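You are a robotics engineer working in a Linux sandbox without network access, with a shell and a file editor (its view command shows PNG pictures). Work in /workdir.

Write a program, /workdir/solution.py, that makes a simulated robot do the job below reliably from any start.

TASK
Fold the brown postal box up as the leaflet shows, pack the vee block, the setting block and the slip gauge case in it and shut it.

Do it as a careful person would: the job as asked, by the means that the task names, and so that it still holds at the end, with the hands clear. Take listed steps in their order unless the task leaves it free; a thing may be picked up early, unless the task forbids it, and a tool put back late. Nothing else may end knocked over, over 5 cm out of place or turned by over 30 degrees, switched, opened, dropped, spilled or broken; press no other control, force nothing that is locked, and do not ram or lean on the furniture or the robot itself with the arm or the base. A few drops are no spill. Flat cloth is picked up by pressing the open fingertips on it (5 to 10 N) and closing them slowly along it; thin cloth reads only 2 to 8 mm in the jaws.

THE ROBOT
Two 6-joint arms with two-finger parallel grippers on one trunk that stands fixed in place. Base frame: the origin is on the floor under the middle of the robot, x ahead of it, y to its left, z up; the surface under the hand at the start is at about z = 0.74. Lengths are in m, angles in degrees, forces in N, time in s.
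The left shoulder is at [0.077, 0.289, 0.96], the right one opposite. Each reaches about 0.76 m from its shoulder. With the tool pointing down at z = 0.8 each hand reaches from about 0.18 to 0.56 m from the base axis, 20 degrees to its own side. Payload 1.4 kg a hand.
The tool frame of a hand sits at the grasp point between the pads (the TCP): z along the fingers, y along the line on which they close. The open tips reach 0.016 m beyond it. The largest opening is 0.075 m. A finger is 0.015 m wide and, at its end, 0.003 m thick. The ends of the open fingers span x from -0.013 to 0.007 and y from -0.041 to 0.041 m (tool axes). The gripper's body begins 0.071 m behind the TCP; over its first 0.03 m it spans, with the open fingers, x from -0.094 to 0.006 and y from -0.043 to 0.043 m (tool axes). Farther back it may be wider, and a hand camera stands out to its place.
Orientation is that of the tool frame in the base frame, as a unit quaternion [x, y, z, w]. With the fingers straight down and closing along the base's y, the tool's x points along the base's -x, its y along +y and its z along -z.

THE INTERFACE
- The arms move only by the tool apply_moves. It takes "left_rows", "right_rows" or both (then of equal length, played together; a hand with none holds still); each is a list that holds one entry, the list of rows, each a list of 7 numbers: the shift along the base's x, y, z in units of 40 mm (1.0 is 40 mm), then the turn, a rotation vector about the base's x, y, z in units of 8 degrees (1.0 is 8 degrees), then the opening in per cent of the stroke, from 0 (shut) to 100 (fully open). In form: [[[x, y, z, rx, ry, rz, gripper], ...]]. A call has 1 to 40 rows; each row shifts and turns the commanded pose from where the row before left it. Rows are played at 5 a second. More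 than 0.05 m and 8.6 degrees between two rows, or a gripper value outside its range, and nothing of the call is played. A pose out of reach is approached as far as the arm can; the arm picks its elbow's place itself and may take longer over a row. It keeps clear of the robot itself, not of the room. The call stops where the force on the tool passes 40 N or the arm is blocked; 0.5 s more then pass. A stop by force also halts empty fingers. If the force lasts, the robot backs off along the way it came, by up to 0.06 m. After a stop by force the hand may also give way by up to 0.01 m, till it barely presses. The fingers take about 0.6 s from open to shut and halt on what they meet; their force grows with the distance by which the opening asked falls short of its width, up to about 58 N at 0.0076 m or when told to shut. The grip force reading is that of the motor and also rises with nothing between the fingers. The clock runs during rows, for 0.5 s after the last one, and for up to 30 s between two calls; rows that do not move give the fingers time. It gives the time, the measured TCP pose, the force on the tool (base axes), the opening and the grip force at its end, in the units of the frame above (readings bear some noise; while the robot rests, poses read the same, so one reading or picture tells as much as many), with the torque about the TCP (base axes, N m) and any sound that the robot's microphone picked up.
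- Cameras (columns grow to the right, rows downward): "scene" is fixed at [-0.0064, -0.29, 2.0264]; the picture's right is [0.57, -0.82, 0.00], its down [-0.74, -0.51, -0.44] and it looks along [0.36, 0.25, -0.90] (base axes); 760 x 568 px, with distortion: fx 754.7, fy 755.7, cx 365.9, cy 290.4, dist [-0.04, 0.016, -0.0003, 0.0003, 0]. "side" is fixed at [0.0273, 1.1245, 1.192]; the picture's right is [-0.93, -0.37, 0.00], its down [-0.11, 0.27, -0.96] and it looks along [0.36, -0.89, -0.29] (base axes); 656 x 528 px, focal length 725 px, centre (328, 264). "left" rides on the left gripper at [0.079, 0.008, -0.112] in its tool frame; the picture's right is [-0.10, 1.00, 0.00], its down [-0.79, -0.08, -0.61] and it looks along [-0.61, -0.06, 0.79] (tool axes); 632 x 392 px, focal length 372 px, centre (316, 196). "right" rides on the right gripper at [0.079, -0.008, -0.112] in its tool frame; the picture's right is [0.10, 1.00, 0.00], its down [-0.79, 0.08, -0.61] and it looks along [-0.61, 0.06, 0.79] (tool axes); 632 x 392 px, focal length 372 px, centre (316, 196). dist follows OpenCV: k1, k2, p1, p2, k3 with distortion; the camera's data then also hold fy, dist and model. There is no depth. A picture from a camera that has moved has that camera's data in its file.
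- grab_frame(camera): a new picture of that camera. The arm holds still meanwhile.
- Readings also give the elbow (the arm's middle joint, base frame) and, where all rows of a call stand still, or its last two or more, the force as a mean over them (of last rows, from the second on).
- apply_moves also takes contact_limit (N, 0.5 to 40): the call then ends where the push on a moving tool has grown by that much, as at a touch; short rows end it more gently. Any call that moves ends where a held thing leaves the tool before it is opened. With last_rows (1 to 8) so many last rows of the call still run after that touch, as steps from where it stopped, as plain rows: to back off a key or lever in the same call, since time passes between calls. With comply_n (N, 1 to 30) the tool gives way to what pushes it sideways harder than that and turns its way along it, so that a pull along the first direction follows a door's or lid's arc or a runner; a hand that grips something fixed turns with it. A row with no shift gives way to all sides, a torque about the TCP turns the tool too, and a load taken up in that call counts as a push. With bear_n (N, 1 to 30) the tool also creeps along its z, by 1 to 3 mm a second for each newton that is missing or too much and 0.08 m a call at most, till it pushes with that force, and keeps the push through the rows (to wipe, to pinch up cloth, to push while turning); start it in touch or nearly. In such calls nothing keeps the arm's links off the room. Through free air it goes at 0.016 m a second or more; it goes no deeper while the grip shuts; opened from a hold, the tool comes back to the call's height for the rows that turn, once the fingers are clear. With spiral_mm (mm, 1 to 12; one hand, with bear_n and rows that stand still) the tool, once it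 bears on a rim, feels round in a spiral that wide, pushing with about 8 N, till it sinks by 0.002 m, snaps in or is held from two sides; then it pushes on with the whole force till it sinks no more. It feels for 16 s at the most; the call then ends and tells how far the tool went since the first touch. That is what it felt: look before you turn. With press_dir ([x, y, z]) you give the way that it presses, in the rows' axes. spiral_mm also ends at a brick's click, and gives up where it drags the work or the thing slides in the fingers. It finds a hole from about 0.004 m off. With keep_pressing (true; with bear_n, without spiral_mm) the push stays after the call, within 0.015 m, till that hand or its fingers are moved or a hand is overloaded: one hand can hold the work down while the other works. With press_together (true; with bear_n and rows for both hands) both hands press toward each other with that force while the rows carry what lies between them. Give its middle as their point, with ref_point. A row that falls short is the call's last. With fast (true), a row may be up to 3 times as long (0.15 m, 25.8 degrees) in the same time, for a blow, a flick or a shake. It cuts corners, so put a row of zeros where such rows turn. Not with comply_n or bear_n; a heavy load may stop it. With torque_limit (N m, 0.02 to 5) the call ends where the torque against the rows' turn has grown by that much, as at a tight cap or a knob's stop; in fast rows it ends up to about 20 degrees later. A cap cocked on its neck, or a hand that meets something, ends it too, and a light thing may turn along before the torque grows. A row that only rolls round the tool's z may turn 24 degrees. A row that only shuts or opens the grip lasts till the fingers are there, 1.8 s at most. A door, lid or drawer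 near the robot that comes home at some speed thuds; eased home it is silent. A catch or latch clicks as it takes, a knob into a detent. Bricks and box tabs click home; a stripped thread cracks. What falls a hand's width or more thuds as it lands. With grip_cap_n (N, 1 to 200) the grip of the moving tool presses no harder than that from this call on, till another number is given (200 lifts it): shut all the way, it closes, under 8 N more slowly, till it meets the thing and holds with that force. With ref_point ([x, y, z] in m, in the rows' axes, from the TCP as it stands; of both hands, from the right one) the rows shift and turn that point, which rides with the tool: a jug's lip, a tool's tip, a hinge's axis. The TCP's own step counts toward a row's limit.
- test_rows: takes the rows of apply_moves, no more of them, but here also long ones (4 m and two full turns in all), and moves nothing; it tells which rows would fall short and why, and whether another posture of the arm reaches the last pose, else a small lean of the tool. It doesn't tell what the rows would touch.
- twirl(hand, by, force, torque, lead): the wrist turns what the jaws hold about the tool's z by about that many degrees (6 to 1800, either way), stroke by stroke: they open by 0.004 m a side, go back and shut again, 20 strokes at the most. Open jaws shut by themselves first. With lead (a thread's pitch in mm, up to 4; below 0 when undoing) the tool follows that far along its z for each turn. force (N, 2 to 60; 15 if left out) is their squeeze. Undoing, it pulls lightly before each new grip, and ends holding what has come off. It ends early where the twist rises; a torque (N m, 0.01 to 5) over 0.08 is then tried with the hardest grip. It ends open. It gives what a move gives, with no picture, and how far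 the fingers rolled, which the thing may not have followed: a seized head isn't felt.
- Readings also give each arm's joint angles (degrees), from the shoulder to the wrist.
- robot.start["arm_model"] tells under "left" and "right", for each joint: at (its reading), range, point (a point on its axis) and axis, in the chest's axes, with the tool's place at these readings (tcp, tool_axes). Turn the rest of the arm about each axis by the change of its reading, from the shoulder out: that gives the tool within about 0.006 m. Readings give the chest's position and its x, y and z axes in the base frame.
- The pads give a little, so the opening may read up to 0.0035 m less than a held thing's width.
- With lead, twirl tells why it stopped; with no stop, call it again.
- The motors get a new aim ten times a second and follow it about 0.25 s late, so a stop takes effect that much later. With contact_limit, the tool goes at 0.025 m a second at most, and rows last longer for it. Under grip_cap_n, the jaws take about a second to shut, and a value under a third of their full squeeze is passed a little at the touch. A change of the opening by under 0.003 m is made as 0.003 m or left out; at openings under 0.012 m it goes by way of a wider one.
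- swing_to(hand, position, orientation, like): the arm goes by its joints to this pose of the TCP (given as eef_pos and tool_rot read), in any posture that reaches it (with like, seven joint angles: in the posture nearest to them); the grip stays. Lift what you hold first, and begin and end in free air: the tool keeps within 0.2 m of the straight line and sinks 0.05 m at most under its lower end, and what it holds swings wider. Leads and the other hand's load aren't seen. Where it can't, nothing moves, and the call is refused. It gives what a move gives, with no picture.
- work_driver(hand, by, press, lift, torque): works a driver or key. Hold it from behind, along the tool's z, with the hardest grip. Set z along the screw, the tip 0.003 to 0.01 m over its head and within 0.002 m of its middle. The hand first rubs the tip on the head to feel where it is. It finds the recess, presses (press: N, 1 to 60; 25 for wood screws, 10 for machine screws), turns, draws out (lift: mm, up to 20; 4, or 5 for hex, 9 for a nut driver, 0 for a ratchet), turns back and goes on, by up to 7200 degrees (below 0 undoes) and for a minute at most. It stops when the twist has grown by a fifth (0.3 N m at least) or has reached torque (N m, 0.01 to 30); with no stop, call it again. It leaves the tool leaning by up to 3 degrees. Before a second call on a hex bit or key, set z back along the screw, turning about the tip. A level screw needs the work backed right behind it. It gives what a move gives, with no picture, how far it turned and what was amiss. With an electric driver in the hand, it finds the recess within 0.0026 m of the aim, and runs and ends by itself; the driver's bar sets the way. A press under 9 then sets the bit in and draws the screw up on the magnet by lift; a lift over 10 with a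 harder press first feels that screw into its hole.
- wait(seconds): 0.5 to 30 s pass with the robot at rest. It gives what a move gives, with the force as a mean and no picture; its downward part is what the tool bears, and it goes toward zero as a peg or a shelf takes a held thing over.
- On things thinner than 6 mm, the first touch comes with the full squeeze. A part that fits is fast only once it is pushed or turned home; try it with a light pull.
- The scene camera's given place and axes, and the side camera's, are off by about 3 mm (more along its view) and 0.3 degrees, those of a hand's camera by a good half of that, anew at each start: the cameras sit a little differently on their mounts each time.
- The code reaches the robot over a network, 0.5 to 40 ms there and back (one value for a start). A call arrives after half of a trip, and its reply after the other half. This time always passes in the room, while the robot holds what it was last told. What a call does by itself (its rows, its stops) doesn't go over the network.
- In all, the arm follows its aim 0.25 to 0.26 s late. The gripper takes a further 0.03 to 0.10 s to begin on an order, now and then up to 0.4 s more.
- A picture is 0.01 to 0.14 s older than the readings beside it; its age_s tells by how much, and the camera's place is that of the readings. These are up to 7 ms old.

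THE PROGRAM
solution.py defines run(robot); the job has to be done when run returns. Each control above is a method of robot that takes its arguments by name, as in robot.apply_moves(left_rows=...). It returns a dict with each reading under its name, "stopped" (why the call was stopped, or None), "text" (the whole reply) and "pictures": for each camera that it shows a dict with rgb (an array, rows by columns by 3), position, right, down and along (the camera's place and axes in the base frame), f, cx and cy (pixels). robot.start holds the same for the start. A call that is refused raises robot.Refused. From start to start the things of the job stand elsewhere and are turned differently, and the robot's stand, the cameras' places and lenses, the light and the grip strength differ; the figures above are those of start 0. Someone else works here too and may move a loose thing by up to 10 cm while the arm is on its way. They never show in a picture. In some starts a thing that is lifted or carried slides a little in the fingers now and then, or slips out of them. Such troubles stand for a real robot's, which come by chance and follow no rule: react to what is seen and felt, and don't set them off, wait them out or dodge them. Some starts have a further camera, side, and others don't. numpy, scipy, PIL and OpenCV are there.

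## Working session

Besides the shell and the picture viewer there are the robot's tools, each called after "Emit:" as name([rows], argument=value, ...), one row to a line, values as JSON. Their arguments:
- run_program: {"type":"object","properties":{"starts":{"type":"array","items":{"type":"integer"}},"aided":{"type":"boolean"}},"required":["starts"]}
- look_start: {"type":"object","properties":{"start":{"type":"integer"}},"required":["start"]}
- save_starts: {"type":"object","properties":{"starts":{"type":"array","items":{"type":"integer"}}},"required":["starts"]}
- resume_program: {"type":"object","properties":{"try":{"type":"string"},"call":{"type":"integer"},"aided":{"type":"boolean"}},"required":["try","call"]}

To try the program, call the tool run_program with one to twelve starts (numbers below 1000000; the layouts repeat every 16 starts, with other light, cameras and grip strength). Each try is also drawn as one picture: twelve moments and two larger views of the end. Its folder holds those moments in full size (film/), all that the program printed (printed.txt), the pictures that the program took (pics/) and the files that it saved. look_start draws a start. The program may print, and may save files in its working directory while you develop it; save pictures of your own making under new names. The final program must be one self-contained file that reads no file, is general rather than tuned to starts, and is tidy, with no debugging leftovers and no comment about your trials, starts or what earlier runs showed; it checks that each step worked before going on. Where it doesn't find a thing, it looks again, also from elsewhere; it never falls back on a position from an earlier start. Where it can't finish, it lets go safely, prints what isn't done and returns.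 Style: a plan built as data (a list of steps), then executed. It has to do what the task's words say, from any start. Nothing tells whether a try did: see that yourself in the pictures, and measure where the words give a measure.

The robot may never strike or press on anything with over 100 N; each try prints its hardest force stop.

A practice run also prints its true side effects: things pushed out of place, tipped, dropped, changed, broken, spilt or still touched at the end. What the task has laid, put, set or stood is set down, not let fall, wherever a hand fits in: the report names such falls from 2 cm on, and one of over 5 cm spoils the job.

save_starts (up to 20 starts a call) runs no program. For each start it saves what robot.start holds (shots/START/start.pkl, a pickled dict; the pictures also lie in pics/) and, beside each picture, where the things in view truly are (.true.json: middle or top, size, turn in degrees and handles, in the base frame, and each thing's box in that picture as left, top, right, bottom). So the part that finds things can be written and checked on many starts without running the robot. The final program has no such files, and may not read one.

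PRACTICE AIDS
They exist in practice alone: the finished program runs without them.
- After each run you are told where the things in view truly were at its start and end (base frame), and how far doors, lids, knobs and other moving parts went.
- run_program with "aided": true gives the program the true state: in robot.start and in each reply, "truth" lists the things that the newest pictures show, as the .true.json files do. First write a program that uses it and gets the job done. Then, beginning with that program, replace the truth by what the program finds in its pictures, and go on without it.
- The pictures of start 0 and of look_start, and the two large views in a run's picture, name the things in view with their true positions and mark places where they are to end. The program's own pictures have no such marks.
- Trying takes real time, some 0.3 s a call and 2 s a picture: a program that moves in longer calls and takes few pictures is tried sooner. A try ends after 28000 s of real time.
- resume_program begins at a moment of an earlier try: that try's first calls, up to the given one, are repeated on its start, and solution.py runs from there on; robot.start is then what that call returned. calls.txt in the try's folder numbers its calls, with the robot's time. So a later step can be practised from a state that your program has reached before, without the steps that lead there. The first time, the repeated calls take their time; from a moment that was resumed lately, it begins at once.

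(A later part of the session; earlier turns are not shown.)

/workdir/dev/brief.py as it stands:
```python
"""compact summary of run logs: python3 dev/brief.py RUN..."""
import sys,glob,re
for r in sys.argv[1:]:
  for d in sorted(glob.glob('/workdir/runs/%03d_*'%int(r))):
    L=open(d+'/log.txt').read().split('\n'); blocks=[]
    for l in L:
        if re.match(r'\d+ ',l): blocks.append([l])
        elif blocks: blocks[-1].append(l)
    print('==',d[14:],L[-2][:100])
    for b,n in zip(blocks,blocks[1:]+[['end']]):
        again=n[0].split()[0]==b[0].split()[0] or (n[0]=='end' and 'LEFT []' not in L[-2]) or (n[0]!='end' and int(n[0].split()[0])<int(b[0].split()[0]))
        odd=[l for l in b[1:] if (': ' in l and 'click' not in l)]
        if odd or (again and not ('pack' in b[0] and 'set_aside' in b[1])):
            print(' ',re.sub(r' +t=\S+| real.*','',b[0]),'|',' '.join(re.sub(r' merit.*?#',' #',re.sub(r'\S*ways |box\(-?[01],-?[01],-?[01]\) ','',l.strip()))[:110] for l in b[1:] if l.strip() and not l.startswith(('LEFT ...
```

Emit:
run_program(starts=[1,3,4,5,6,7], aided=true)

```text
start 1: the program ran to its end; ended at 1027 s after 447 calls; force stops 2, the hardest at 71 N; side effects: none; picture: runs/090_start1/film.png
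truly, at the start (base frame, m): brown postal box middle [0.343, 0.082, 0.741], turned 138.0 degrees; vee block middle [0.474, 0.008, 0.752], turned 50.0 degrees; brown postal box inside top [0.342, 0.08, 0.743], turned 138.0 degrees; setting block middle [0.447, -0.17, 0.75], turned 129.0 degrees; slip gauge case middle [0.571, -0.044, 0.751], turned 41.0 degrees; brown postal box left lid wing middle [0.291, -0.112, 0.741], turned to 0.0 degrees (shut 90.0, open 0.0); brown postal box right side middle [0.268, 0.149, 0.741], turned to 0.0 degrees (shut 90.0, open 0.0); brown postal box left back ear middle [0.358, -0.052, 0.741], turned to 0.0 degrees (shut 90.0, open 0.0); brown postal box right front ear middle [0.329, 0.217, 0.741], turned to 0.0 degrees (shut 90.0, open 0.0); brown postal box front wall middle [0.403, 0.149, 0.741], turned to -0.0 degrees (shut 90.0, open 0.0); brown postal box right back ear middle [0.208, 0.082, 0.741], turned to 0.0 degrees (shut 90.0, open 0.0); brown postal box lid middle [0.225, -0.05, 0.741], turned to -0.0 degrees (shut 90.0, open 0.0); brown postal box back wall middle [0.282, 0.014, 0.741], turned to -0.0 degrees (shut 90.0, open 0.0); brown postal box wall top middle [0.418, 0.166, 0.741], turned to 0.0 degrees (shut 90.0, open 0.0); brown postal box lid flap middle [0.171, -0.11, 0.741], turned to -0.0 degrees (shut 90.0, open 0.0); brown postal box inner wall middle [0.433, 0.182, 0.741], turned to 0.0 degrees (shut 90.0, open 0.0)
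truly, at the end (base frame, m): brown postal box middle [0.403, 0.051, 0.742], turned 13.0 degrees; vee block middle [0.536, -0.199, 0.752], turned 102.0 degrees; brown postal box inside top [0.402, 0.053, 0.743], turned 13.0 degrees; setting block middle [0.447, -0.17, 0.75], turned 129.0 degrees; slip gauge case middle [0.571, -0.044, 0.751], turned 41.0 degrees; brown postal box lid flap middle [0.346, 0.302, 0.742], turned to 0.0 degrees (shut 90.0, open 0.0); brown postal box lid middle [0.364, 0.223, 0.742], turned to 0.1 degrees (shut 90.0, open 0.0); brown postal box left lid wing middle [0.274, 0.206, 0.742], turned to 0.1 degrees (shut 90.0, open 0.0); brown postal box right lid wing middle [0.452, 0.246, 0.742], turned to 0.0 degrees (shut 90.0, open 0.0); box leaflet middle [0.606, 0.417, 0.873], turned -43.0 degrees; brown postal box back wall middle [0.382, 0.14, 0.742], turned to -0.0 degrees (shut 90.0, open 0.0); brown postal box left front ear middle [0.361, -0.03, 0.761], turned to 85.3 degrees (shut 90.0, open 0.0); brown postal box left back ear middle [0.328, 0.107, 0.76], turned to 82.6 degrees (shut 90.0, open 0.0); brown postal box wall top middle [0.425, -0.048, 0.77], turned to 27.9 degrees (shut 90.0, open 0.0); brown postal box inner wall middle [0.422, -0.035, 0.785], turned to 71.0 degrees (shut 90.0, open 0.0); brown postal box right back ear middle [0.446, 0.134, 0.761], turned to 82.4 degrees (shut 90.0, open 0.0)
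truly, parts that move: brown postal box left lid wing turns from 90 (shut) to 0 (open) degrees: 0 at the start, -0.1 to 0.1 on the way, 0.1 at the end; brown postal box right side turns from 90 (shut) to 0 (open) degrees: 0 at the start, 0 to 153 on the way, 88.3 at the end; brown postal box left back ear turns from 90 (shut) to 0 (open) degrees: 0 at the start, -78.8 to 82.8 on the way, 82.6 at the end; brown postal box right front ear turns from 90 (shut) to 0 (open) degrees: 0 at the start, -43.3 to 105.4 on the way, 83.8 at the end; brown postal box front wall turns from 90 (shut) to 0 (open) degrees: -0 at the start, -0 to 90.7 on the way, 41.2 at the end; brown postal box right back ear turns from 90 (shut) to 0 (open) degrees: 0 at the start, -40.8 to 82.7 on the way, 82.4 at the end; brown postal box lid turns from 90 (shut) to 0 (open) degrees: -0 at the start, -0.3 to 0.3 on the way, 0.1 at the end; brown postal box back wall turns from 90 (shut) to 0 (open) degrees: -0 at the start, -0.2 to 10 on the way, -0 at the end
left: ['press its tabs home']

start 3: the program ran to its end; ended at 976 s after 414 calls; force stops 1, the hardest at 40 N; side effects: none; picture: runs/090_start3/film.png
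truly, at the start (base frame, m): brown postal box middle [0.397, 0.093, 0.741], turned -73.0 degrees; vee block middle [0.354, -0.113, 0.752], turned 177.0 degrees; brown postal box inside top [0.398, 0.093, 0.743], turned -73.0 degrees; setting block middle [0.438, -0.135, 0.75], turned -26.0 degrees; slip gauge case middle [0.566, -0.158, 0.751], turned -71.0 degrees; brown postal box inner wall middle [0.267, 0.054, 0.741], turned to -0.0 degrees (shut 90.0, open 0.0); brown postal box wall top middle [0.288, 0.06, 0.741], turned to -0.0 degrees (shut 90.0, open 0.0); brown postal box front wall middle [0.31, 0.066, 0.741], turned to -0.0 degrees (shut 90.0, open 0.0); brown postal box right front ear middle [0.338, -0.03, 0.741], turned to 0.0 degrees (shut 90.0, open 0.0); brown postal box left front ear middle [0.28, 0.162, 0.741], turned to -0.0 degrees (shut 90.0, open 0.0); brown postal box right side middle [0.426, -0.004, 0.741], turned to 0.0 degrees (shut 90.0, open 0.0); brown postal box left side middle [0.368, 0.189, 0.741], turned to 0.0 degrees (shut 90.0, open 0.0); brown postal box right back ear middle [0.512, 0.022, 0.741], turned to 0.0 degrees (shut 90.0, open 0.0); brown postal box back wall middle [0.484, 0.119, 0.741], turned to -0.0 degrees (shut 90.0, open 0.0); brown postal box left back ear middle [0.454, 0.215, 0.741], turned to 0.0 degrees (shut 90.0, open 0.0); brown postal box lid middle [0.566, 0.143, 0.741], turned to -0.0 degrees (shut 90.0, open 0.0)
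truly, at the end (base frame, m): brown postal box middle [0.466, 0.068, 0.742], turned 23.0 degrees; vee block middle [0.366, -0.217, 0.752], turned 104.0 degrees; brown postal box inside top [0.466, 0.07, 0.743], turned 23.0 degrees; setting block middle [0.465, -0.203, 0.75], turned 13.0 degrees; slip gauge case middle [0.566, -0.158, 0.751], turned -71.0 degrees; brown postal box lid flap middle [0.366, 0.305, 0.742], turned to 0.0 degrees (shut 90.0, open 0.0); brown postal box lid middle [0.398, 0.231, 0.742], turned to -0.0 degrees (shut 90.0, open 0.0); brown postal box left lid wing middle [0.313, 0.198, 0.742], turned to 0.0 degrees (shut 90.0, open 0.0); brown postal box right lid wing middle [0.481, 0.268, 0.742], turned to 0.0 degrees (shut 90.0, open 0.0); brown postal box back wall middle [0.431, 0.152, 0.742], turned to 0.0 degrees (shut 90.0, open 0.0); brown postal box left back ear middle [0.384, 0.109, 0.761], turned to 87.1 degrees (shut 90.0, open 0.0); brown postal box right back ear middle [0.494, 0.156, 0.76], turned to 85.8 degrees (shut 90.0, open 0.0); brown postal box left front ear middle [0.439, -0.017, 0.761], turned to 89.5 degrees (shut 90.0, open 0.0); brown postal box left side middle [0.391, 0.036, 0.761], turned to 89.4 degrees (shut 90.0, open 0.0); brown postal box wall top middle [0.493, 0.005, 0.78], turned to 86.6 degrees (shut 90.0, open 0.0); brown postal box front wall middle [0.494, 0.002, 0.761], turned to 89.2 degrees (shut 90.0, open 0.0)
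truly, parts that move: brown postal box inner wall turns from 90 (shut) to 0 (open) degrees: -0 at the start, -0 to 109.4 on the way, 92.3 at the end; brown postal box wall top turns from 90 (shut) to 0 (open) degrees: -0 at the start, -0 to 98.2 on the way, 86.6 at the end; brown postal box front wall turns from 90 (shut) to 0 (open) degrees: -0 at the start, -0.1 to 90.8 on the way, 89.2 at the end; brown postal box right front ear turns from 90 (shut) to 0 (open) degrees: 0 at the start, -65 to 93.2 on the way, 89.5 at the end; brown postal box left front ear turns from 90 (shut) to 0 (open) degrees: -0 at the start, -38.7 to 93.4 on the way, 89.5 at the end; brown postal box right side turns from 90 (shut) to 0 (open) degrees: 0 at the start, 0 to 160 on the way, 89.9 at the end; brown postal box left side turns from 90 (shut) to 0 (open) degrees: 0 at the start, 0 to 152.7 on the way, 89.4 at the end; brown postal box right back ear turns from 90 (shut) to 0 (open) degrees: 0 at the start, -63.9 to 85.9 on the way, 85.8 at the end
left: ['roll the inner wall over']

start 4: the program ran to its end; ended at 782 s after 320 calls; force stops 0; side effects: none; picture: runs/090_start4/film.png
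truly, at the start (base frame, m): brown postal box middle [0.377, 0.148, 0.741], turned -55.0 degrees; vee block middle [0.652, -0.135, 0.752], turned -51.0 degrees; brown postal box inside top [0.378, 0.149, 0.743], turned -55.0 degrees; setting block middle [0.594, -0.062, 0.75], turned -152.0 degrees; slip gauge case middle [0.717, -0.023, 0.751], turned 67.0 degrees; brown postal box left front ear middle [0.244, 0.177, 0.741], turned to 0.0 degrees (shut 90.0, open 0.0); brown postal box left side middle [0.319, 0.23, 0.741], turned to 0.0 degrees (shut 90.0, open 0.0); brown postal box front wall middle [0.303, 0.096, 0.741], turned to -0.0 degrees (shut 90.0, open 0.0); brown postal box wall top middle [0.284, 0.083, 0.741], turned to 0.0 degrees (shut 90.0, open 0.0); brown postal box inner wall middle [0.266, 0.07, 0.741], turned to 0.0 degrees (shut 90.0, open 0.0); brown postal box left back ear middle [0.393, 0.282, 0.741], turned to 0.0 degrees (shut 90.0, open 0.0); brown postal box back wall middle [0.451, 0.2, 0.741], turned to -0.0 degrees (shut 90.0, open 0.0); brown postal box right front ear middle [0.36, 0.013, 0.741], turned to 0.0 degrees (shut 90.0, open 0.0); brown postal box right side middle [0.435, 0.066, 0.741], turned to 0.0 degrees (shut 90.0, open 0.0); brown postal box right back ear middle [0.508, 0.118, 0.741], turned to 0.0 degrees (shut 90.0, open 0.0); brown postal box left lid wing middle [0.471, 0.326, 0.741], turned to 0.0 degrees (shut 90.0, open 0.0)
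truly, at the end (base frame, m): brown postal box middle [0.416, 0.117, 0.742], turned 22.0 degrees; vee block middle [0.652, -0.135, 0.752], turned -51.0 degrees; brown postal box inside top [0.416, 0.118, 0.743], turned 22.0 degrees; setting block middle [0.594, -0.062, 0.75], turned -152.0 degrees; slip gauge case middle [0.717, -0.023, 0.751], turned 67.0 degrees; brown postal box lid flap middle [0.318, 0.355, 0.741], turned to 0.0 degrees (shut 90.0, open 0.0); brown postal box lid middle [0.349, 0.28, 0.741], turned to 0.0 degrees (shut 90.0, open 0.0); brown postal box right lid wing middle [0.432, 0.317, 0.742], turned to 0.0 degrees (shut 90.0, open 0.0); brown postal box left lid wing middle [0.264, 0.247, 0.742], turned to 0.1 degrees (shut 90.0, open 0.0); brown postal box back wall middle [0.382, 0.201, 0.742], turned to -0.0 degrees (shut 90.0, open 0.0); brown postal box right back ear middle [0.449, 0.207, 0.764], turned to 83.1 degrees (shut 90.0, open 0.0); brown postal box left back ear middle [0.33, 0.157, 0.764], turned to 85.3 degrees (shut 90.0, open 0.0); brown postal box right side middle [0.495, 0.149, 0.76], turned to 78.0 degrees (shut 90.0, open 0.0); brown postal box left side middle [0.337, 0.084, 0.76], turned to 78.1 degrees (shut 90.0, open 0.0); brown postal box left front ear middle [0.385, 0.027, 0.765], turned to 83.8 degrees (shut 90.0, open 0.0); brown postal box inner wall middle [0.456, 0.022, 0.794], turned to 1.3 degrees (shut 90.0, open 0.0)
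truly, parts that move: brown postal box left front ear turns from 90 (shut) to 0 (open) degrees: 0 at the start, -64.4 to 129.5 on the way, 83.8 at the end; brown postal box left side turns from 90 (shut) to 0 (open) degrees: 0 at the start, 0 to 160.3 on the way, 78.1 at the end; brown postal box front wall turns from 90 (shut) to 0 (open) degrees: -0 at the start, -0 to 98.2 on the way, 46.5 at the end; brown postal box wall top turns from 90 (shut) to 0 (open) degrees: 0 at the start, 0 to 56.7 on the way, 30.7 at the end; brown postal box inner wall turns from 90 (shut) to 0 (open) degrees: 0 at the start, 0 to 13.2 on the way, 1.3 at the end; brown postal box left back ear turns from 90 (shut) to 0 (open) degrees: 0 at the start, -66 to 85.4 on the way, 85.3 at the end; brown postal box back wall turns from 90 (shut) to 0 (open) degrees: -0 at the start, -0.2 to 0.1 on the way, -0 at the end; brown postal box right front ear turns from 90 (shut) to 0 (open) degrees: 0 at the start, -50 to 129.2 on the way, 81.9 at the end
left: ['bend its top over']

start 5: the program ran to its end; ended at 1384 s after 623 calls; force stops 5, the hardest at 55 N; side effects: none; picture: runs/090_start5/film.png
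truly, at the start (base frame, m): brown postal box middle [0.327, 0.159, 0.741], turned 156.0 degrees; vee block middle [0.552, 0.074, 0.752], turned 115.0 degrees; brown postal box inside top [0.326, 0.157, 0.743], turned 156.0 degrees; setting block middle [0.387, -0.158, 0.75], turned -143.0 degrees; slip gauge case middle [0.68, 0.029, 0.751], turned -40.0 degrees; brown postal box lid middle [0.255, -0.002, 0.741], turned to -0.0 degrees (shut 90.0, open 0.0); brown postal box lid flap middle [0.223, -0.076, 0.741], turned to 0.0 degrees (shut 90.0, open 0.0); brown postal box left lid wing middle [0.338, -0.041, 0.741], turned to 0.0 degrees (shut 90.0, open 0.0); brown postal box right lid wing middle [0.171, 0.033, 0.741], turned to 0.0 degrees (shut 90.0, open 0.0); brown postal box back wall middle [0.29, 0.076, 0.741], turned to -0.0 degrees (shut 90.0, open 0.0); brown postal box left back ear middle [0.382, 0.036, 0.741], turned to 0.0 degrees (shut 90.0, open 0.0); brown postal box right back ear middle [0.199, 0.117, 0.741], turned to 0.0 degrees (shut 90.0, open 0.0); brown postal box right side middle [0.235, 0.2, 0.741], turned to 0.0 degrees (shut 90.0, open 0.0); brown postal box right front ear middle [0.272, 0.284, 0.741], turned to 0.0 degrees (shut 90.0, open 0.0); brown postal box front wall middle [0.364, 0.242, 0.741], turned to -0.0 degrees (shut 90.0, open 0.0); brown postal box wall top middle [0.373, 0.262, 0.741], turned to -0.0 degrees (shut 90.0, open 0.0)
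truly, at the end (base frame, m): brown postal box middle [0.405, 0.056, 0.742], turned 15.0 degrees; vee block middle [0.524, -0.191, 0.752], turned 103.0 degrees; brown postal box inside top [0.404, 0.058, 0.743], turned 15.0 degrees; setting block middle [0.507, -0.284, 0.75], turned -179.0 degrees; slip gauge case middle [0.68, 0.029, 0.751], turned -40.0 degrees; brown postal box lid flap middle [0.337, 0.304, 0.742], turned to 0.0 degrees (shut 90.0, open 0.0); brown postal box lid middle [0.358, 0.226, 0.742], turned to 0.0 degrees (shut 90.0, open 0.0); box leaflet middle [0.566, 0.442, 0.873], turned -69.0 degrees; brown postal box left lid wing middle [0.27, 0.204, 0.742], turned to 0.1 degrees (shut 90.0, open 0.0); brown postal box right lid wing middle [0.445, 0.253, 0.742], turned to 0.1 degrees (shut 90.0, open 0.0); brown postal box back wall middle [0.381, 0.144, 0.742], turned to -0.0 degrees (shut 90.0, open 0.0); brown postal box right back ear middle [0.444, 0.141, 0.76], turned to 81.2 degrees (shut 90.0, open 0.0); brown postal box left back ear middle [0.33, 0.106, 0.76], turned to 91.6 degrees (shut 90.0, open 0.0); brown postal box left front ear middle [0.368, -0.026, 0.76], turned to 87.0 degrees (shut 90.0, open 0.0); brown postal box wall top middle [0.431, -0.041, 0.771], turned to 34.8 degrees (shut 90.0, open 0.0); brown postal box inner wall middle [0.428, -0.027, 0.785], turned to 66.0 degrees (shut 90.0, open 0.0)
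truly, parts that move: brown postal box lid turns from 90 (shut) to 0 (open) degrees: -0 at the start, -0.3 to 0.3 on the way, 0 at the end; brown postal box lid flap turns from 90 (shut) to 0 (open) degrees: 0 at the start, 0 to 0 on the way, 0 at the end; brown postal box left lid wing turns from 90 (shut) to 0 (open) degrees: 0 at the start, -0.1 to 0.1 on the way, 0.1 at the end; brown postal box right lid wing turns from 90 (shut) to 0 (open) degrees: 0 at the start, 0 to 0.1 on the way, 0.1 at the end; brown postal box back wall turns from 90 (shut) to 0 (open) degrees: -0 at the start, -0.2 to 10.6 on the way, -0 at the end; brown postal box left back ear turns from 90 (shut) to 0 (open) degrees: 0 at the start, -78.8 to 91.8 on the way, 91.6 at the end; brown postal box right back ear turns from 90 (shut) to 0 (open) degrees: 0 at the start, -78.8 to 82 on the way, 81.2 at the end; brown postal box right side turns from 90 (shut) to 0 (open) degrees: 0 at the start, 0 to 162.9 on the way, 90.7 at the end
left: ['press its tabs home']

start 6: the program ran to its end; ended at 244 s after 150 calls; force stops 0; side effects: none; picture: runs/090_start6/film.png
truly, at the start (base frame, m): brown postal box middle [0.359, 0.158, 0.741], turned -47.0 degrees; vee block middle [0.534, 0.017, 0.752], turned -32.0 degrees; brown postal box inside top [0.36, 0.159, 0.743], turned -47.0 degrees; setting block middle [0.544, -0.197, 0.75], turned 86.0 degrees; slip gauge case middle [0.636, 0.139, 0.751], turned 136.0 degrees; brown postal box left side middle [0.29, 0.232, 0.741], turned to 0.0 degrees (shut 90.0, open 0.0); brown postal box left front ear middle [0.223, 0.169, 0.741], turned to 0.0 degrees (shut 90.0, open 0.0); brown postal box right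 front ear middle [0.36, 0.022, 0.741], turned to 0.0 degrees (shut 90.0, open 0.0); brown postal box inner wall middle [0.26, 0.066, 0.741], turned to 0.0 degrees (shut 90.0, open 0.0); brown postal box front wall middle [0.292, 0.096, 0.741], turned to -0.0 degrees (shut 90.0, open 0.0); brown postal box wall top middle [0.276, 0.081, 0.741], turned to 0.0 degrees (shut 90.0, open 0.0); brown postal box left back ear middle [0.357, 0.293, 0.741], turned to 0.0 degrees (shut 90.0, open 0.0); brown postal box back wall middle [0.425, 0.22, 0.741], turned to -0.0 degrees (shut 90.0, open 0.0); brown postal box right side middle [0.427, 0.084, 0.741], turned to 0.0 degrees (shut 90.0, open 0.0); brown postal box left lid wing middle [0.428, 0.346, 0.741], turned to 0.0 degrees (shut 90.0, open 0.0); brown postal box right back ear middle [0.493, 0.146, 0.741], turned to 0.0 degrees (shut 90.0, open 0.0)
truly, at the end (base frame, m): brown postal box middle [0.273, 0.192, 0.742], turned 8.0 degrees; vee block middle [0.629, -0.122, 0.752], turned -74.0 degrees; brown postal box inside top [0.272, 0.194, 0.743], turned 8.0 degrees; setting block middle [0.544, -0.197, 0.75], turned 86.0 degrees; slip gauge case middle [0.251, 0.56, 0.751], turned -124.0 degrees; brown postal box right lid wing middle [0.339, 0.382, 0.742], turned to 0.0 degrees (shut 90.0, open 0.0); brown postal box lid middle [0.249, 0.367, 0.742], turned to 0.0 degrees (shut 90.0, open 0.0); brown postal box lid flap middle [0.238, 0.447, 0.742], turned to 0.0 degrees (shut 90.0, open 0.0); brown postal box right back ear middle [0.36, 0.295, 0.742], turned to 0.0 degrees (shut 90.0, open 0.0); brown postal box back wall middle [0.26, 0.282, 0.742], turned to -0.0 degrees (shut 90.0, open 0.0); brown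 postal box left lid wing middle [0.158, 0.357, 0.742], turned to 0.0 degrees (shut 90.0, open 0.0); brown postal box left back ear middle [0.162, 0.258, 0.76], turned to 58.4 degrees (shut 90.0, open 0.0); brown postal box right side middle [0.372, 0.206, 0.742], turned to 0.0 degrees (shut 90.0, open 0.0); box leaflet middle [0.583, 0.497, 0.873], turned -49.0 degrees; brown postal box left side middle [0.173, 0.179, 0.742], turned to 0.0 degrees (shut 90.0, open 0.0); brown postal box right front ear middle [0.385, 0.115, 0.742], turned to 0.0 degrees (shut 90.0, open 0.0)
truly, parts that move: brown postal box left side turns from 90 (shut) to 0 (open) degrees: 0 at the start, 0 to 0 on the way, 0 at the end; brown postal box left front ear turns from 90 (shut) to 0 (open) degrees: 0 at the start, 0 to 0 on the way, 0 at the end; brown postal box right front ear turns from 90 (shut) to 0 (open) degrees: 0 at the start, 0 to 0 on the way, 0 at the end; brown postal box inner wall turns from 90 (shut) to 0 (open) degrees: 0 at the start, 0 to 0 on the way, -0 at the end; brown postal box front wall turns from 90 (shut) to 0 (open) degrees: -0 at the start, -0 to -0 on the way, 0 at the end; brown postal box wall top turns from 90 (shut) to 0 (open) degrees: 0 at the start, 0 to 0 on the way, -0 at the end; brown postal box left back ear turns from 90 (shut) to 0 (open) degrees: 0 at the start, 0 to 58.6 on the way, 58.4 at the end; brown postal box back wall turns from 90 (shut) to 0 (open) degrees: -0 at the start, -0 to -0 on the way, -0 at the end
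left: ['haul the side- up']

start 7: the program ran to its end; ended at 1176 s after 509 calls; force stops 0; side effects: none; picture: runs/090_start7/film.png
truly, at the start (base frame, m): brown postal box middle [0.376, 0.185, 0.741], turned -56.0 degrees; vee block middle [0.565, -0.147, 0.752], turned -65.0 degrees; brown postal box inside top [0.377, 0.186, 0.743], turned -56.0 degrees; setting block middle [0.505, -0.09, 0.75], turned 25.0 degrees; slip gauge case middle [0.554, 0.016, 0.751], turned 26.0 degrees; brown postal box left side middle [0.319, 0.268, 0.741], turned to 0.0 degrees (shut 90.0, open 0.0); brown postal box left back ear middle [0.394, 0.318, 0.741], turned to 0.0 degrees (shut 90.0, open 0.0); brown postal box back wall middle [0.451, 0.236, 0.741], turned to -0.0 degrees (shut 90.0, open 0.0); brown postal box left front ear middle [0.244, 0.216, 0.741], turned to 0.0 degrees (shut 90.0, open 0.0); brown postal box front wall middle [0.301, 0.134, 0.741], turned to -0.0 degrees (shut 90.0, open 0.0); brown postal box wall top middle [0.282, 0.121, 0.741], turned to 0.0 degrees (shut 90.0, open 0.0); brown postal box left lid wing middle [0.472, 0.361, 0.741], turned to 0.0 degrees (shut 90.0, open 0.0); brown postal box lid middle [0.522, 0.284, 0.741], turned to 0.0 degrees (shut 90.0, open 0.0); brown postal box right side middle [0.432, 0.102, 0.741], turned to 0.0 degrees (shut 90.0, open 0.0); brown postal box inner wall middle [0.264, 0.109, 0.741], turned to 0.0 degrees (shut 90.0, open 0.0); brown postal box right back ear middle [0.507, 0.152, 0.741], turned to 0.0 degrees (shut 90.0, open 0.0)
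truly, at the end (base frame, m): brown postal box middle [0.401, 0.109, 0.741], turned -14.0 degrees; vee block middle [0.436, 0.075, 0.755], turned -103.0 degrees; brown postal box inside top [0.402, 0.11, 0.743], turned -14.0 degrees; setting block middle [0.367, 0.093, 0.753], turned -13.0 degrees; slip gauge case middle [0.418, 0.145, 0.754], turned -14.0 degrees; brown postal box left back ear middle [0.359, 0.189, 0.76], turned to 89.2 degrees (shut 90.0, open 0.0); brown postal box back wall middle [0.418, 0.179, 0.761], turned to 86.7 degrees (shut 90.0, open 0.0); brown postal box left lid wing middle [0.328, 0.131, 0.764], turned to 92.6 degrees (shut 90.0, open 0.0); brown postal box left side middle [0.322, 0.128, 0.761], turned to 89.5 degrees (shut 90.0, open 0.0); brown postal box lid middle [0.403, 0.116, 0.778], turned to 94.2 degrees (shut 90.0, open 0.0); brown postal box right back ear middle [0.476, 0.161, 0.76], turned to 89.2 degrees (shut 90.0, open 0.0); brown postal box left front ear middle [0.329, 0.056, 0.76], turned to 89.5 degrees (shut 90.0, open 0.0); brown postal box right lid wing middle [0.477, 0.096, 0.764], turned to 92.6 degrees (shut 90.0, open 0.0); brown postal box wall top middle [0.385, 0.042, 0.78], turned to 81.2 degrees (shut 90.0, open 0.0); brown postal box right side middle [0.481, 0.09, 0.761], turned to 89.5 degrees (shut 90.0, open 0.0); brown postal box lid flap middle [0.387, 0.05, 0.763], turned to 85.1 degrees (shut 90.0, open 0.0)
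truly, parts that move: brown postal box left side turns from 90 (shut) to 0 (open) degrees: 0 at the start, 0 to 154.5 on the way, 89.5 at the end; brown postal box left back ear turns from 90 (shut) to 0 (open) degrees: 0 at the start, -48.1 to 89.3 on the way, 89.2 at the end; brown postal box back wall turns from 90 (shut) to 0 (open) degrees: -0 at the start, -0.1 to 90.7 on the way, 86.7 at the end; brown postal box left front ear turns from 90 (shut) to 0 (open) degrees: 0 at the start, -45.1 to 89.5 on the way, 89.5 at the end; brown postal box front wall turns from 90 (shut) to 0 (open) degrees: -0 at the start, -0 to 89.9 on the way, 89.3 at the end; brown postal box wall top turns from 90 (shut) to 0 (open) degrees: 0 at the start, 0 to 97.9 on the way, 81.2 at the end; brown postal box left lid wing turns from 90 (shut) to 0 (open) degrees: 0 at the start, -0.1 to 172 on the way, 92.6 at the end; brown postal box lid turns from 90 (shut) to 0 (open) degrees: 0 at the start, -0.3 to 94.2 on the way, 94.2 at the end
left: []
```

```bash
cd /workdir; python3 dev/brief.py 90 | cut -c1-260
```

```text
== 090_start1 LEFT ['press its tabs home'] t=1027 real=1345
  7 fold the side+ over call=140 | right room 24 #12 (401,70,127) => i52 box(-5,1,-0) s+=68 peak 15 | err s+-6
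  10 turn the back ear+ in call=201 | right room 16 #5 (381,49,-34) => i78 be+=-7 peak 21 | err be++5
  11 turn the front ear- in call=225 | left room 20 #14 (381,50,-33) sight v86 corr (-1,3,0) => i87 box(4,-2,-0) peak 5 right room 5 #9 (404,150,24) => i91 fe-=76 peak 16
  16 roll the inner wall over call=304 | right room 27 #72 (403,150,24) => i116 box(-3,4,0) peak 11 right room 13 #12 (396,73,15) sight v119 corr (2,3,-2) => i120 box(0,-2,0) fr=52 in=64 peak 23
  16 roll the inner wall over call=330 | right room 17 #6 (397,72,15) => i124 tp=29 in=73 peak 22 | err tp+11 in-15
  16 roll the inner wall over call=343 | right room 17 #6 (398,72,16) => i128 box(-2,-1,-2) peak 26 | err tp+6
  16 roll the inner wall over call=356 | right room 17 #6 (397,71,14) roll the inner wall over: stopped in row 2 (left hand): the force on the tool passed its limit at 52 N (the re => i132 box(-1,3,-1) peak 25
  17 press its tabs home call=375 | right room 17 #8 (395,74,13) => i136 box(2,-1,0) peak 10 | err tp+30 in-27
  17 press its tabs home call=385 | right room 16 #8 (397,73,13) => i140 box(2,-2,0) peak 10 | err in+7
  17 press its tabs home call=394 | right room 16 #8 (400,72,14) => i144 peak 10 | err in+18
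  17 press its tabs home call=404 | right room 16 #8 (401,71,14) press its tabs home: stopped in row 8 (right hand): the force on the tool passed its limit at 71 N (the readin => i148 box(2,-8,-0) fr=41 peak 6 | err tp-12 in+15
  17 press its tabs home call=418 | right room 17 #8 (404,63,14) => i152 box(-1,-4,-0) peak 9 | err tp-9 in+12
  17 press its tabs home call=428 | right room 18 #8 (404,59,13) => i156 box(-1,-3,0) peak 11 | err tp-7
  17 press its tabs home call=437 | right room 19 #8 (404,56,13) => i160 box(-2,-5,-0) peak 8
== 090_start3 LEFT ['roll the inner wall over'] t=976 real=1287
  5 lift the front ear+ call=124 | right room 21 #15 (482,110,-54) sight v45 corr (0,3,1) => i46 fe+=26 peak 25
  9 turn the back ear- in call=188 | left room 31 #12 (470,130,-55) sight v66 corr (-3,0,1) => i67 box(-4,2,-0) peak 6 left room 18 #7 (458,74,-35) => i71 be-=83 peak 16 | err be--7
  16 roll the inner wall over call=309 | right room 17 #6 (466,68,23) => i113 fe-=90 fr=89 tp=77 in=102 peak 21 | err tp-12 in-30
  16 roll the inner wall over call=323 | right room 17 #6 (467,68,23) TEXT heard: click, click roll the inner wall over: stopped in row 22 (right hand): the force on the tool passed its limit at 40 N (the  => i117 box(-1,2,-0) tp=85 in=94 peak 21 | err tp-16 i
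  16 roll the inner wall over call=341 | right room 17 #6 (466,70,23) => i121 peak 22 | err tp-21 in-23
  16 roll the inner wall over call=358 | right room 17 #6 (466,70,23) => i125 peak 22 | err fr-5 tp-16 in-17
  16 roll the inner wall over call=371 | right room 17 #6 (467,71,23) => i129 peak 22 | err tp-19 in-26
  16 roll the inner wall over call=388 | right room 17 #7 (467,69,23) => i133 peak 22 | err tp-18 in-25
  16 roll the inner wall over call=401 | right room 17 #7 (467,70,23) => i137 peak 21 | err fr-5 tp-19 in-13
== 090_start4 LEFT ['bend its top over'] t=782 real=1041
  5 lift the front ear+ call=75 | right room 21 #14 (370,154,-54) => i32 fe+=29 peak 23
  15 bend its top over call=236 | right room 20 #4 (403,126,23) => i91 s-=75 s+=75 fr=55 tp=31 peak 24 | err tp-14 in+12
  15 bend its top over call=248 | right room 20 #4 (403,127,22) => i95 fr=47 peak 22 | err tp-12 in+9
  15 bend its top over call=260 | right room 20 #4 (404,126,22) => i99 peak 22 | err tp-14 in+11
  15 bend its top over call=272 | right room 16 #0 (405,126,22) sight v102 corr (-5,1,0) => i103 peak 20 | err tp-13 in+9
  15 bend its top over call=284 | right room 16 #4 (406,126,22) => i107 peak 19 | err tp-13 in+9
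  15 bend its top over call=296 | right room 16 #4 (406,126,22) => i111 peak 22 | err tp-10 in+8
  15 bend its top over call=308 | right room 16 #4 (406,126,22) => i115 peak 20 | err tp-12 in+9
== 090_start5 LEFT ['press its tabs home'] t=1384 real=1769
  1 lift the back ear- call=25 | right room 18 #14 (328,164,156) => i16 be-=28 peak 25
  4 crease the side- call=103 | left room 16 #13 (368,100,127) => i39 box(25,0,3) s-=83 fe-=-10 peak 27
  8 crease the side+ call=173 | left room 19 #14 (379,75,128) crease the side+: stopped in row 26 (left hand): the force on the tool passed its limit at 40 N (the readings  => i64 box(-14,-3,-2) peak 5 | err s+-5 be++6
  8 crease the side+ call=187 | left room 16 #14 (388,67,127) crease the side+: stopped in row 23 (left hand): the force on the tool passed its limit at 40 N (the readings  => i68 box(-32,-5,-3) peak 6
  8 crease the side+ call=200 | set_aside.by_grip right setting block room 22 #10 (409,45,124) left room 30 #97 (409,45,124) => i75 box(-3,0,-0) peak 10 left room 18 #14 (382,68,125) crease the side+: stopped in row 24 (left hand): the force on the tool passed
  8 crease the side+ call=236 | left room 11 #4 (397,51,123) crease the side+: stopped in row 23 (left hand): the force on the tool passed its limit at 42 N (the readings  => i83 box(-56,-10,-4) peak 9
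  9 turn the back ear- in call=270 | left room 31 #96 (400,66,124) => i97 box(0,-2,1) peak 5 right room 4 #5 (401,69,45) => i101 box(4,-13,6) s-=94 be-=4 peak 18
  9 turn the back ear- in call=291 | left room 26 #96 (413,62,51) => i106 box(-3,-1,1) peak 5 | err s-+20 left room 6 #9 (377,69,-2) => i110 be-=84 peak 18 | err s-+21 be--81
  9 turn the back ear- in call=312 | left room 9 #14 (377,70,-2) => i114 s-=89 be-=88 peak 17 | err s-+23 be--89
  9 turn the back ear- in call=324 | left room 5 #9 (378,70,-2) => i118 s-=92 peak 17 | err s-+20 be--70
  9 turn the back ear- in call=336 | left room 8 #9 (378,70,-2) => i122 peak 16 | err s-+22 be--75
  10 turn the back ear+ in call=369 | right room 18 #5 (403,-55,-35) => i135 be+=-8 peak 18 | err be++6
  16 roll the inner wall over call=469 | right room 18 #6 (406,63,24) sight v172 corr (4,5,-2) => i173 box(1,-2,-0) in=64 peak 23 | err tp+6 in-9
  16 roll the inner wall over call=488 | right room 18 #6 (407,62,24) => i177 tp=39 peak 23
  16 roll the inner wall over call=509 | right room 18 #6 (408,61,24) => i181 tp=35 peak 25 | err tp+9 in-7
  16 roll the inner wall over call=526 | right room 18 #6 (408,60,22) roll the inner wall over: stopped in row 2 (left hand): the force on the tool passed its limit at 55 N (the re => i185 peak 27
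  17 press its tabs home call=545 | right room 14 #9 (407,61,21) => i189 box(2,-2,0) fr=47 peak 8 | err tp-7 in+10
  17 press its tabs home call=555 | right room 15 #9 (409,59,22) => i193 box(0,-6,0) peak 9 | err tp-16 in+19
  17 press its tabs home call=565 | left room 20 #7 (412,54,22) => i197 box(4,-4,1) peak 11 | err tp-13 in+16
  17 press its tabs home call=574 | left room 17 #7 (417,52,23) => i201 box(2,-5,1) peak 11
  17 press its tabs home call=584 | left room 32 #3 (420,48,23) => i205 box(3,-5,1) peak 10 | err tp-11 in+10
  17 press its tabs home call=594 | right room 28 #12 (425,45,24) => i210 box(3,-2,0) s-=89 fe-=85 peak 6 left room 29 #7 (403,69,15) => i214 box(2,-3,1) peak 9 | err tp+12 in-7
  17 press its tabs home call=613 | right room 12 #8 (407,66,16) => i218 box(-1,-3,-0) peak 10 | err tp+7
== 090_start6 LEFT ['haul the side- up'] t=244 real=314
  2 haul the side- up call=39 | set_aside.by_grip right vee block room 22 #20 (355,159,-45) sight v20 corr (-2,-7,1) set_aside.by_touch left slip gauge case room 19 #227 (355,159,-45) sight v22 corr (2,6,0) left room 29 #13 (355,159,-45) haul the side- up: the
  2 haul the side- up call=92 | set_aside.by_grip left slip gauge case room 34 #39 (271,194,8) left room -1 #5 (271,194,8) haul the side- up: the hands have no room => i40 peak 6 | err be-+74
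  2 haul the side- up call=115 | left room -1 #5 (272,193,8) haul the side- up: the hands have no room => i45 peak 3 | err be-+74
  2 haul the side- up call=122 | left room -9 #12 (272,193,8) haul the side- up: the hands have no room => i50 peak 4 | err be-+73
  2 haul the side- up call=129 | left room -9 #12 (272,193,8) haul the side- up: the hands have no room => i55 peak 5 | err be-+71
  2 haul the side- up call=136 | left room -9 #12 (272,193,8) haul the side- up: the hands have no room => i60 peak 4 | err be-+65
  2 haul the side- up call=143 | left room -6 #5 (272,192,8) haul the side- up: the hands have no room => i65 peak 5 | err be-+70
== 090_start7 LEFT [] t=1176 real=1602
  5 lift the front ear+ call=84 | right room 15 #14 (364,131,-53) sight v36 corr (4,0,1) => i37 fe+=34 peak 24
  5 lift the front ear+ call=99 | right room 21 #15 (364,131,-53) => i41 peak 23
  5 lift the front ear+ call=113 | right room 21 #15 (364,131,-53) => i45 fe+=30 peak 25
  8 crease the side+ call=165 | left room 16 #13 (360,143,-51) => i61 box(-13,2,0) s+=86 be+=-22 peak 30
  11 turn the front ear- in call=229 | set_aside.by_touch right slip gauge case room 17 #231 (400,95,-34) sight v87 corr (-1,-4,-1) left room 31 #14 (400,95,-34) => i90 box(-3,0,-1) peak 8 right room 9 #8 (397,128,23) => i94 fe-=80 peak 16
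  16 roll the inner wall over call=316 | right room 18 #6 (397,123,23) => i118 fe-=90 fr=89 tp=80 in=98 peak 21 | err tp-15 in-33
```

```bash
cd /workdir && ls && wc -l dev/*.py
```

```text
__pycache__
dev
geo.py
pics
runs
shots
solution.py
start0
util.py
v
    14 dev/brief.py
     9 dev/build.py
   169 dev/core.py
    38 dev/ev.py
    30 dev/evitems.py
    10 dev/evshow.py
    14 dev/feas.py
   199 dev/finding.py
    41 dev/ident.py
   471 dev/job.py
    14 dev/maps.py
    52 dev/mock.py
   158 dev/model.py
    18 dev/mont.py
   395 dev/motion.py
   350 dev/moves.py
    24 dev/reinspect.py
    10 dev/replay.py
    63 dev/shape.py
    12 dev/showfound.py
    13 dev/showitems.py
    15 dev/showpacked.py
    47 dev/state.py
   309 dev/vision.py
   115 dev/xp.py
  2590 total
```

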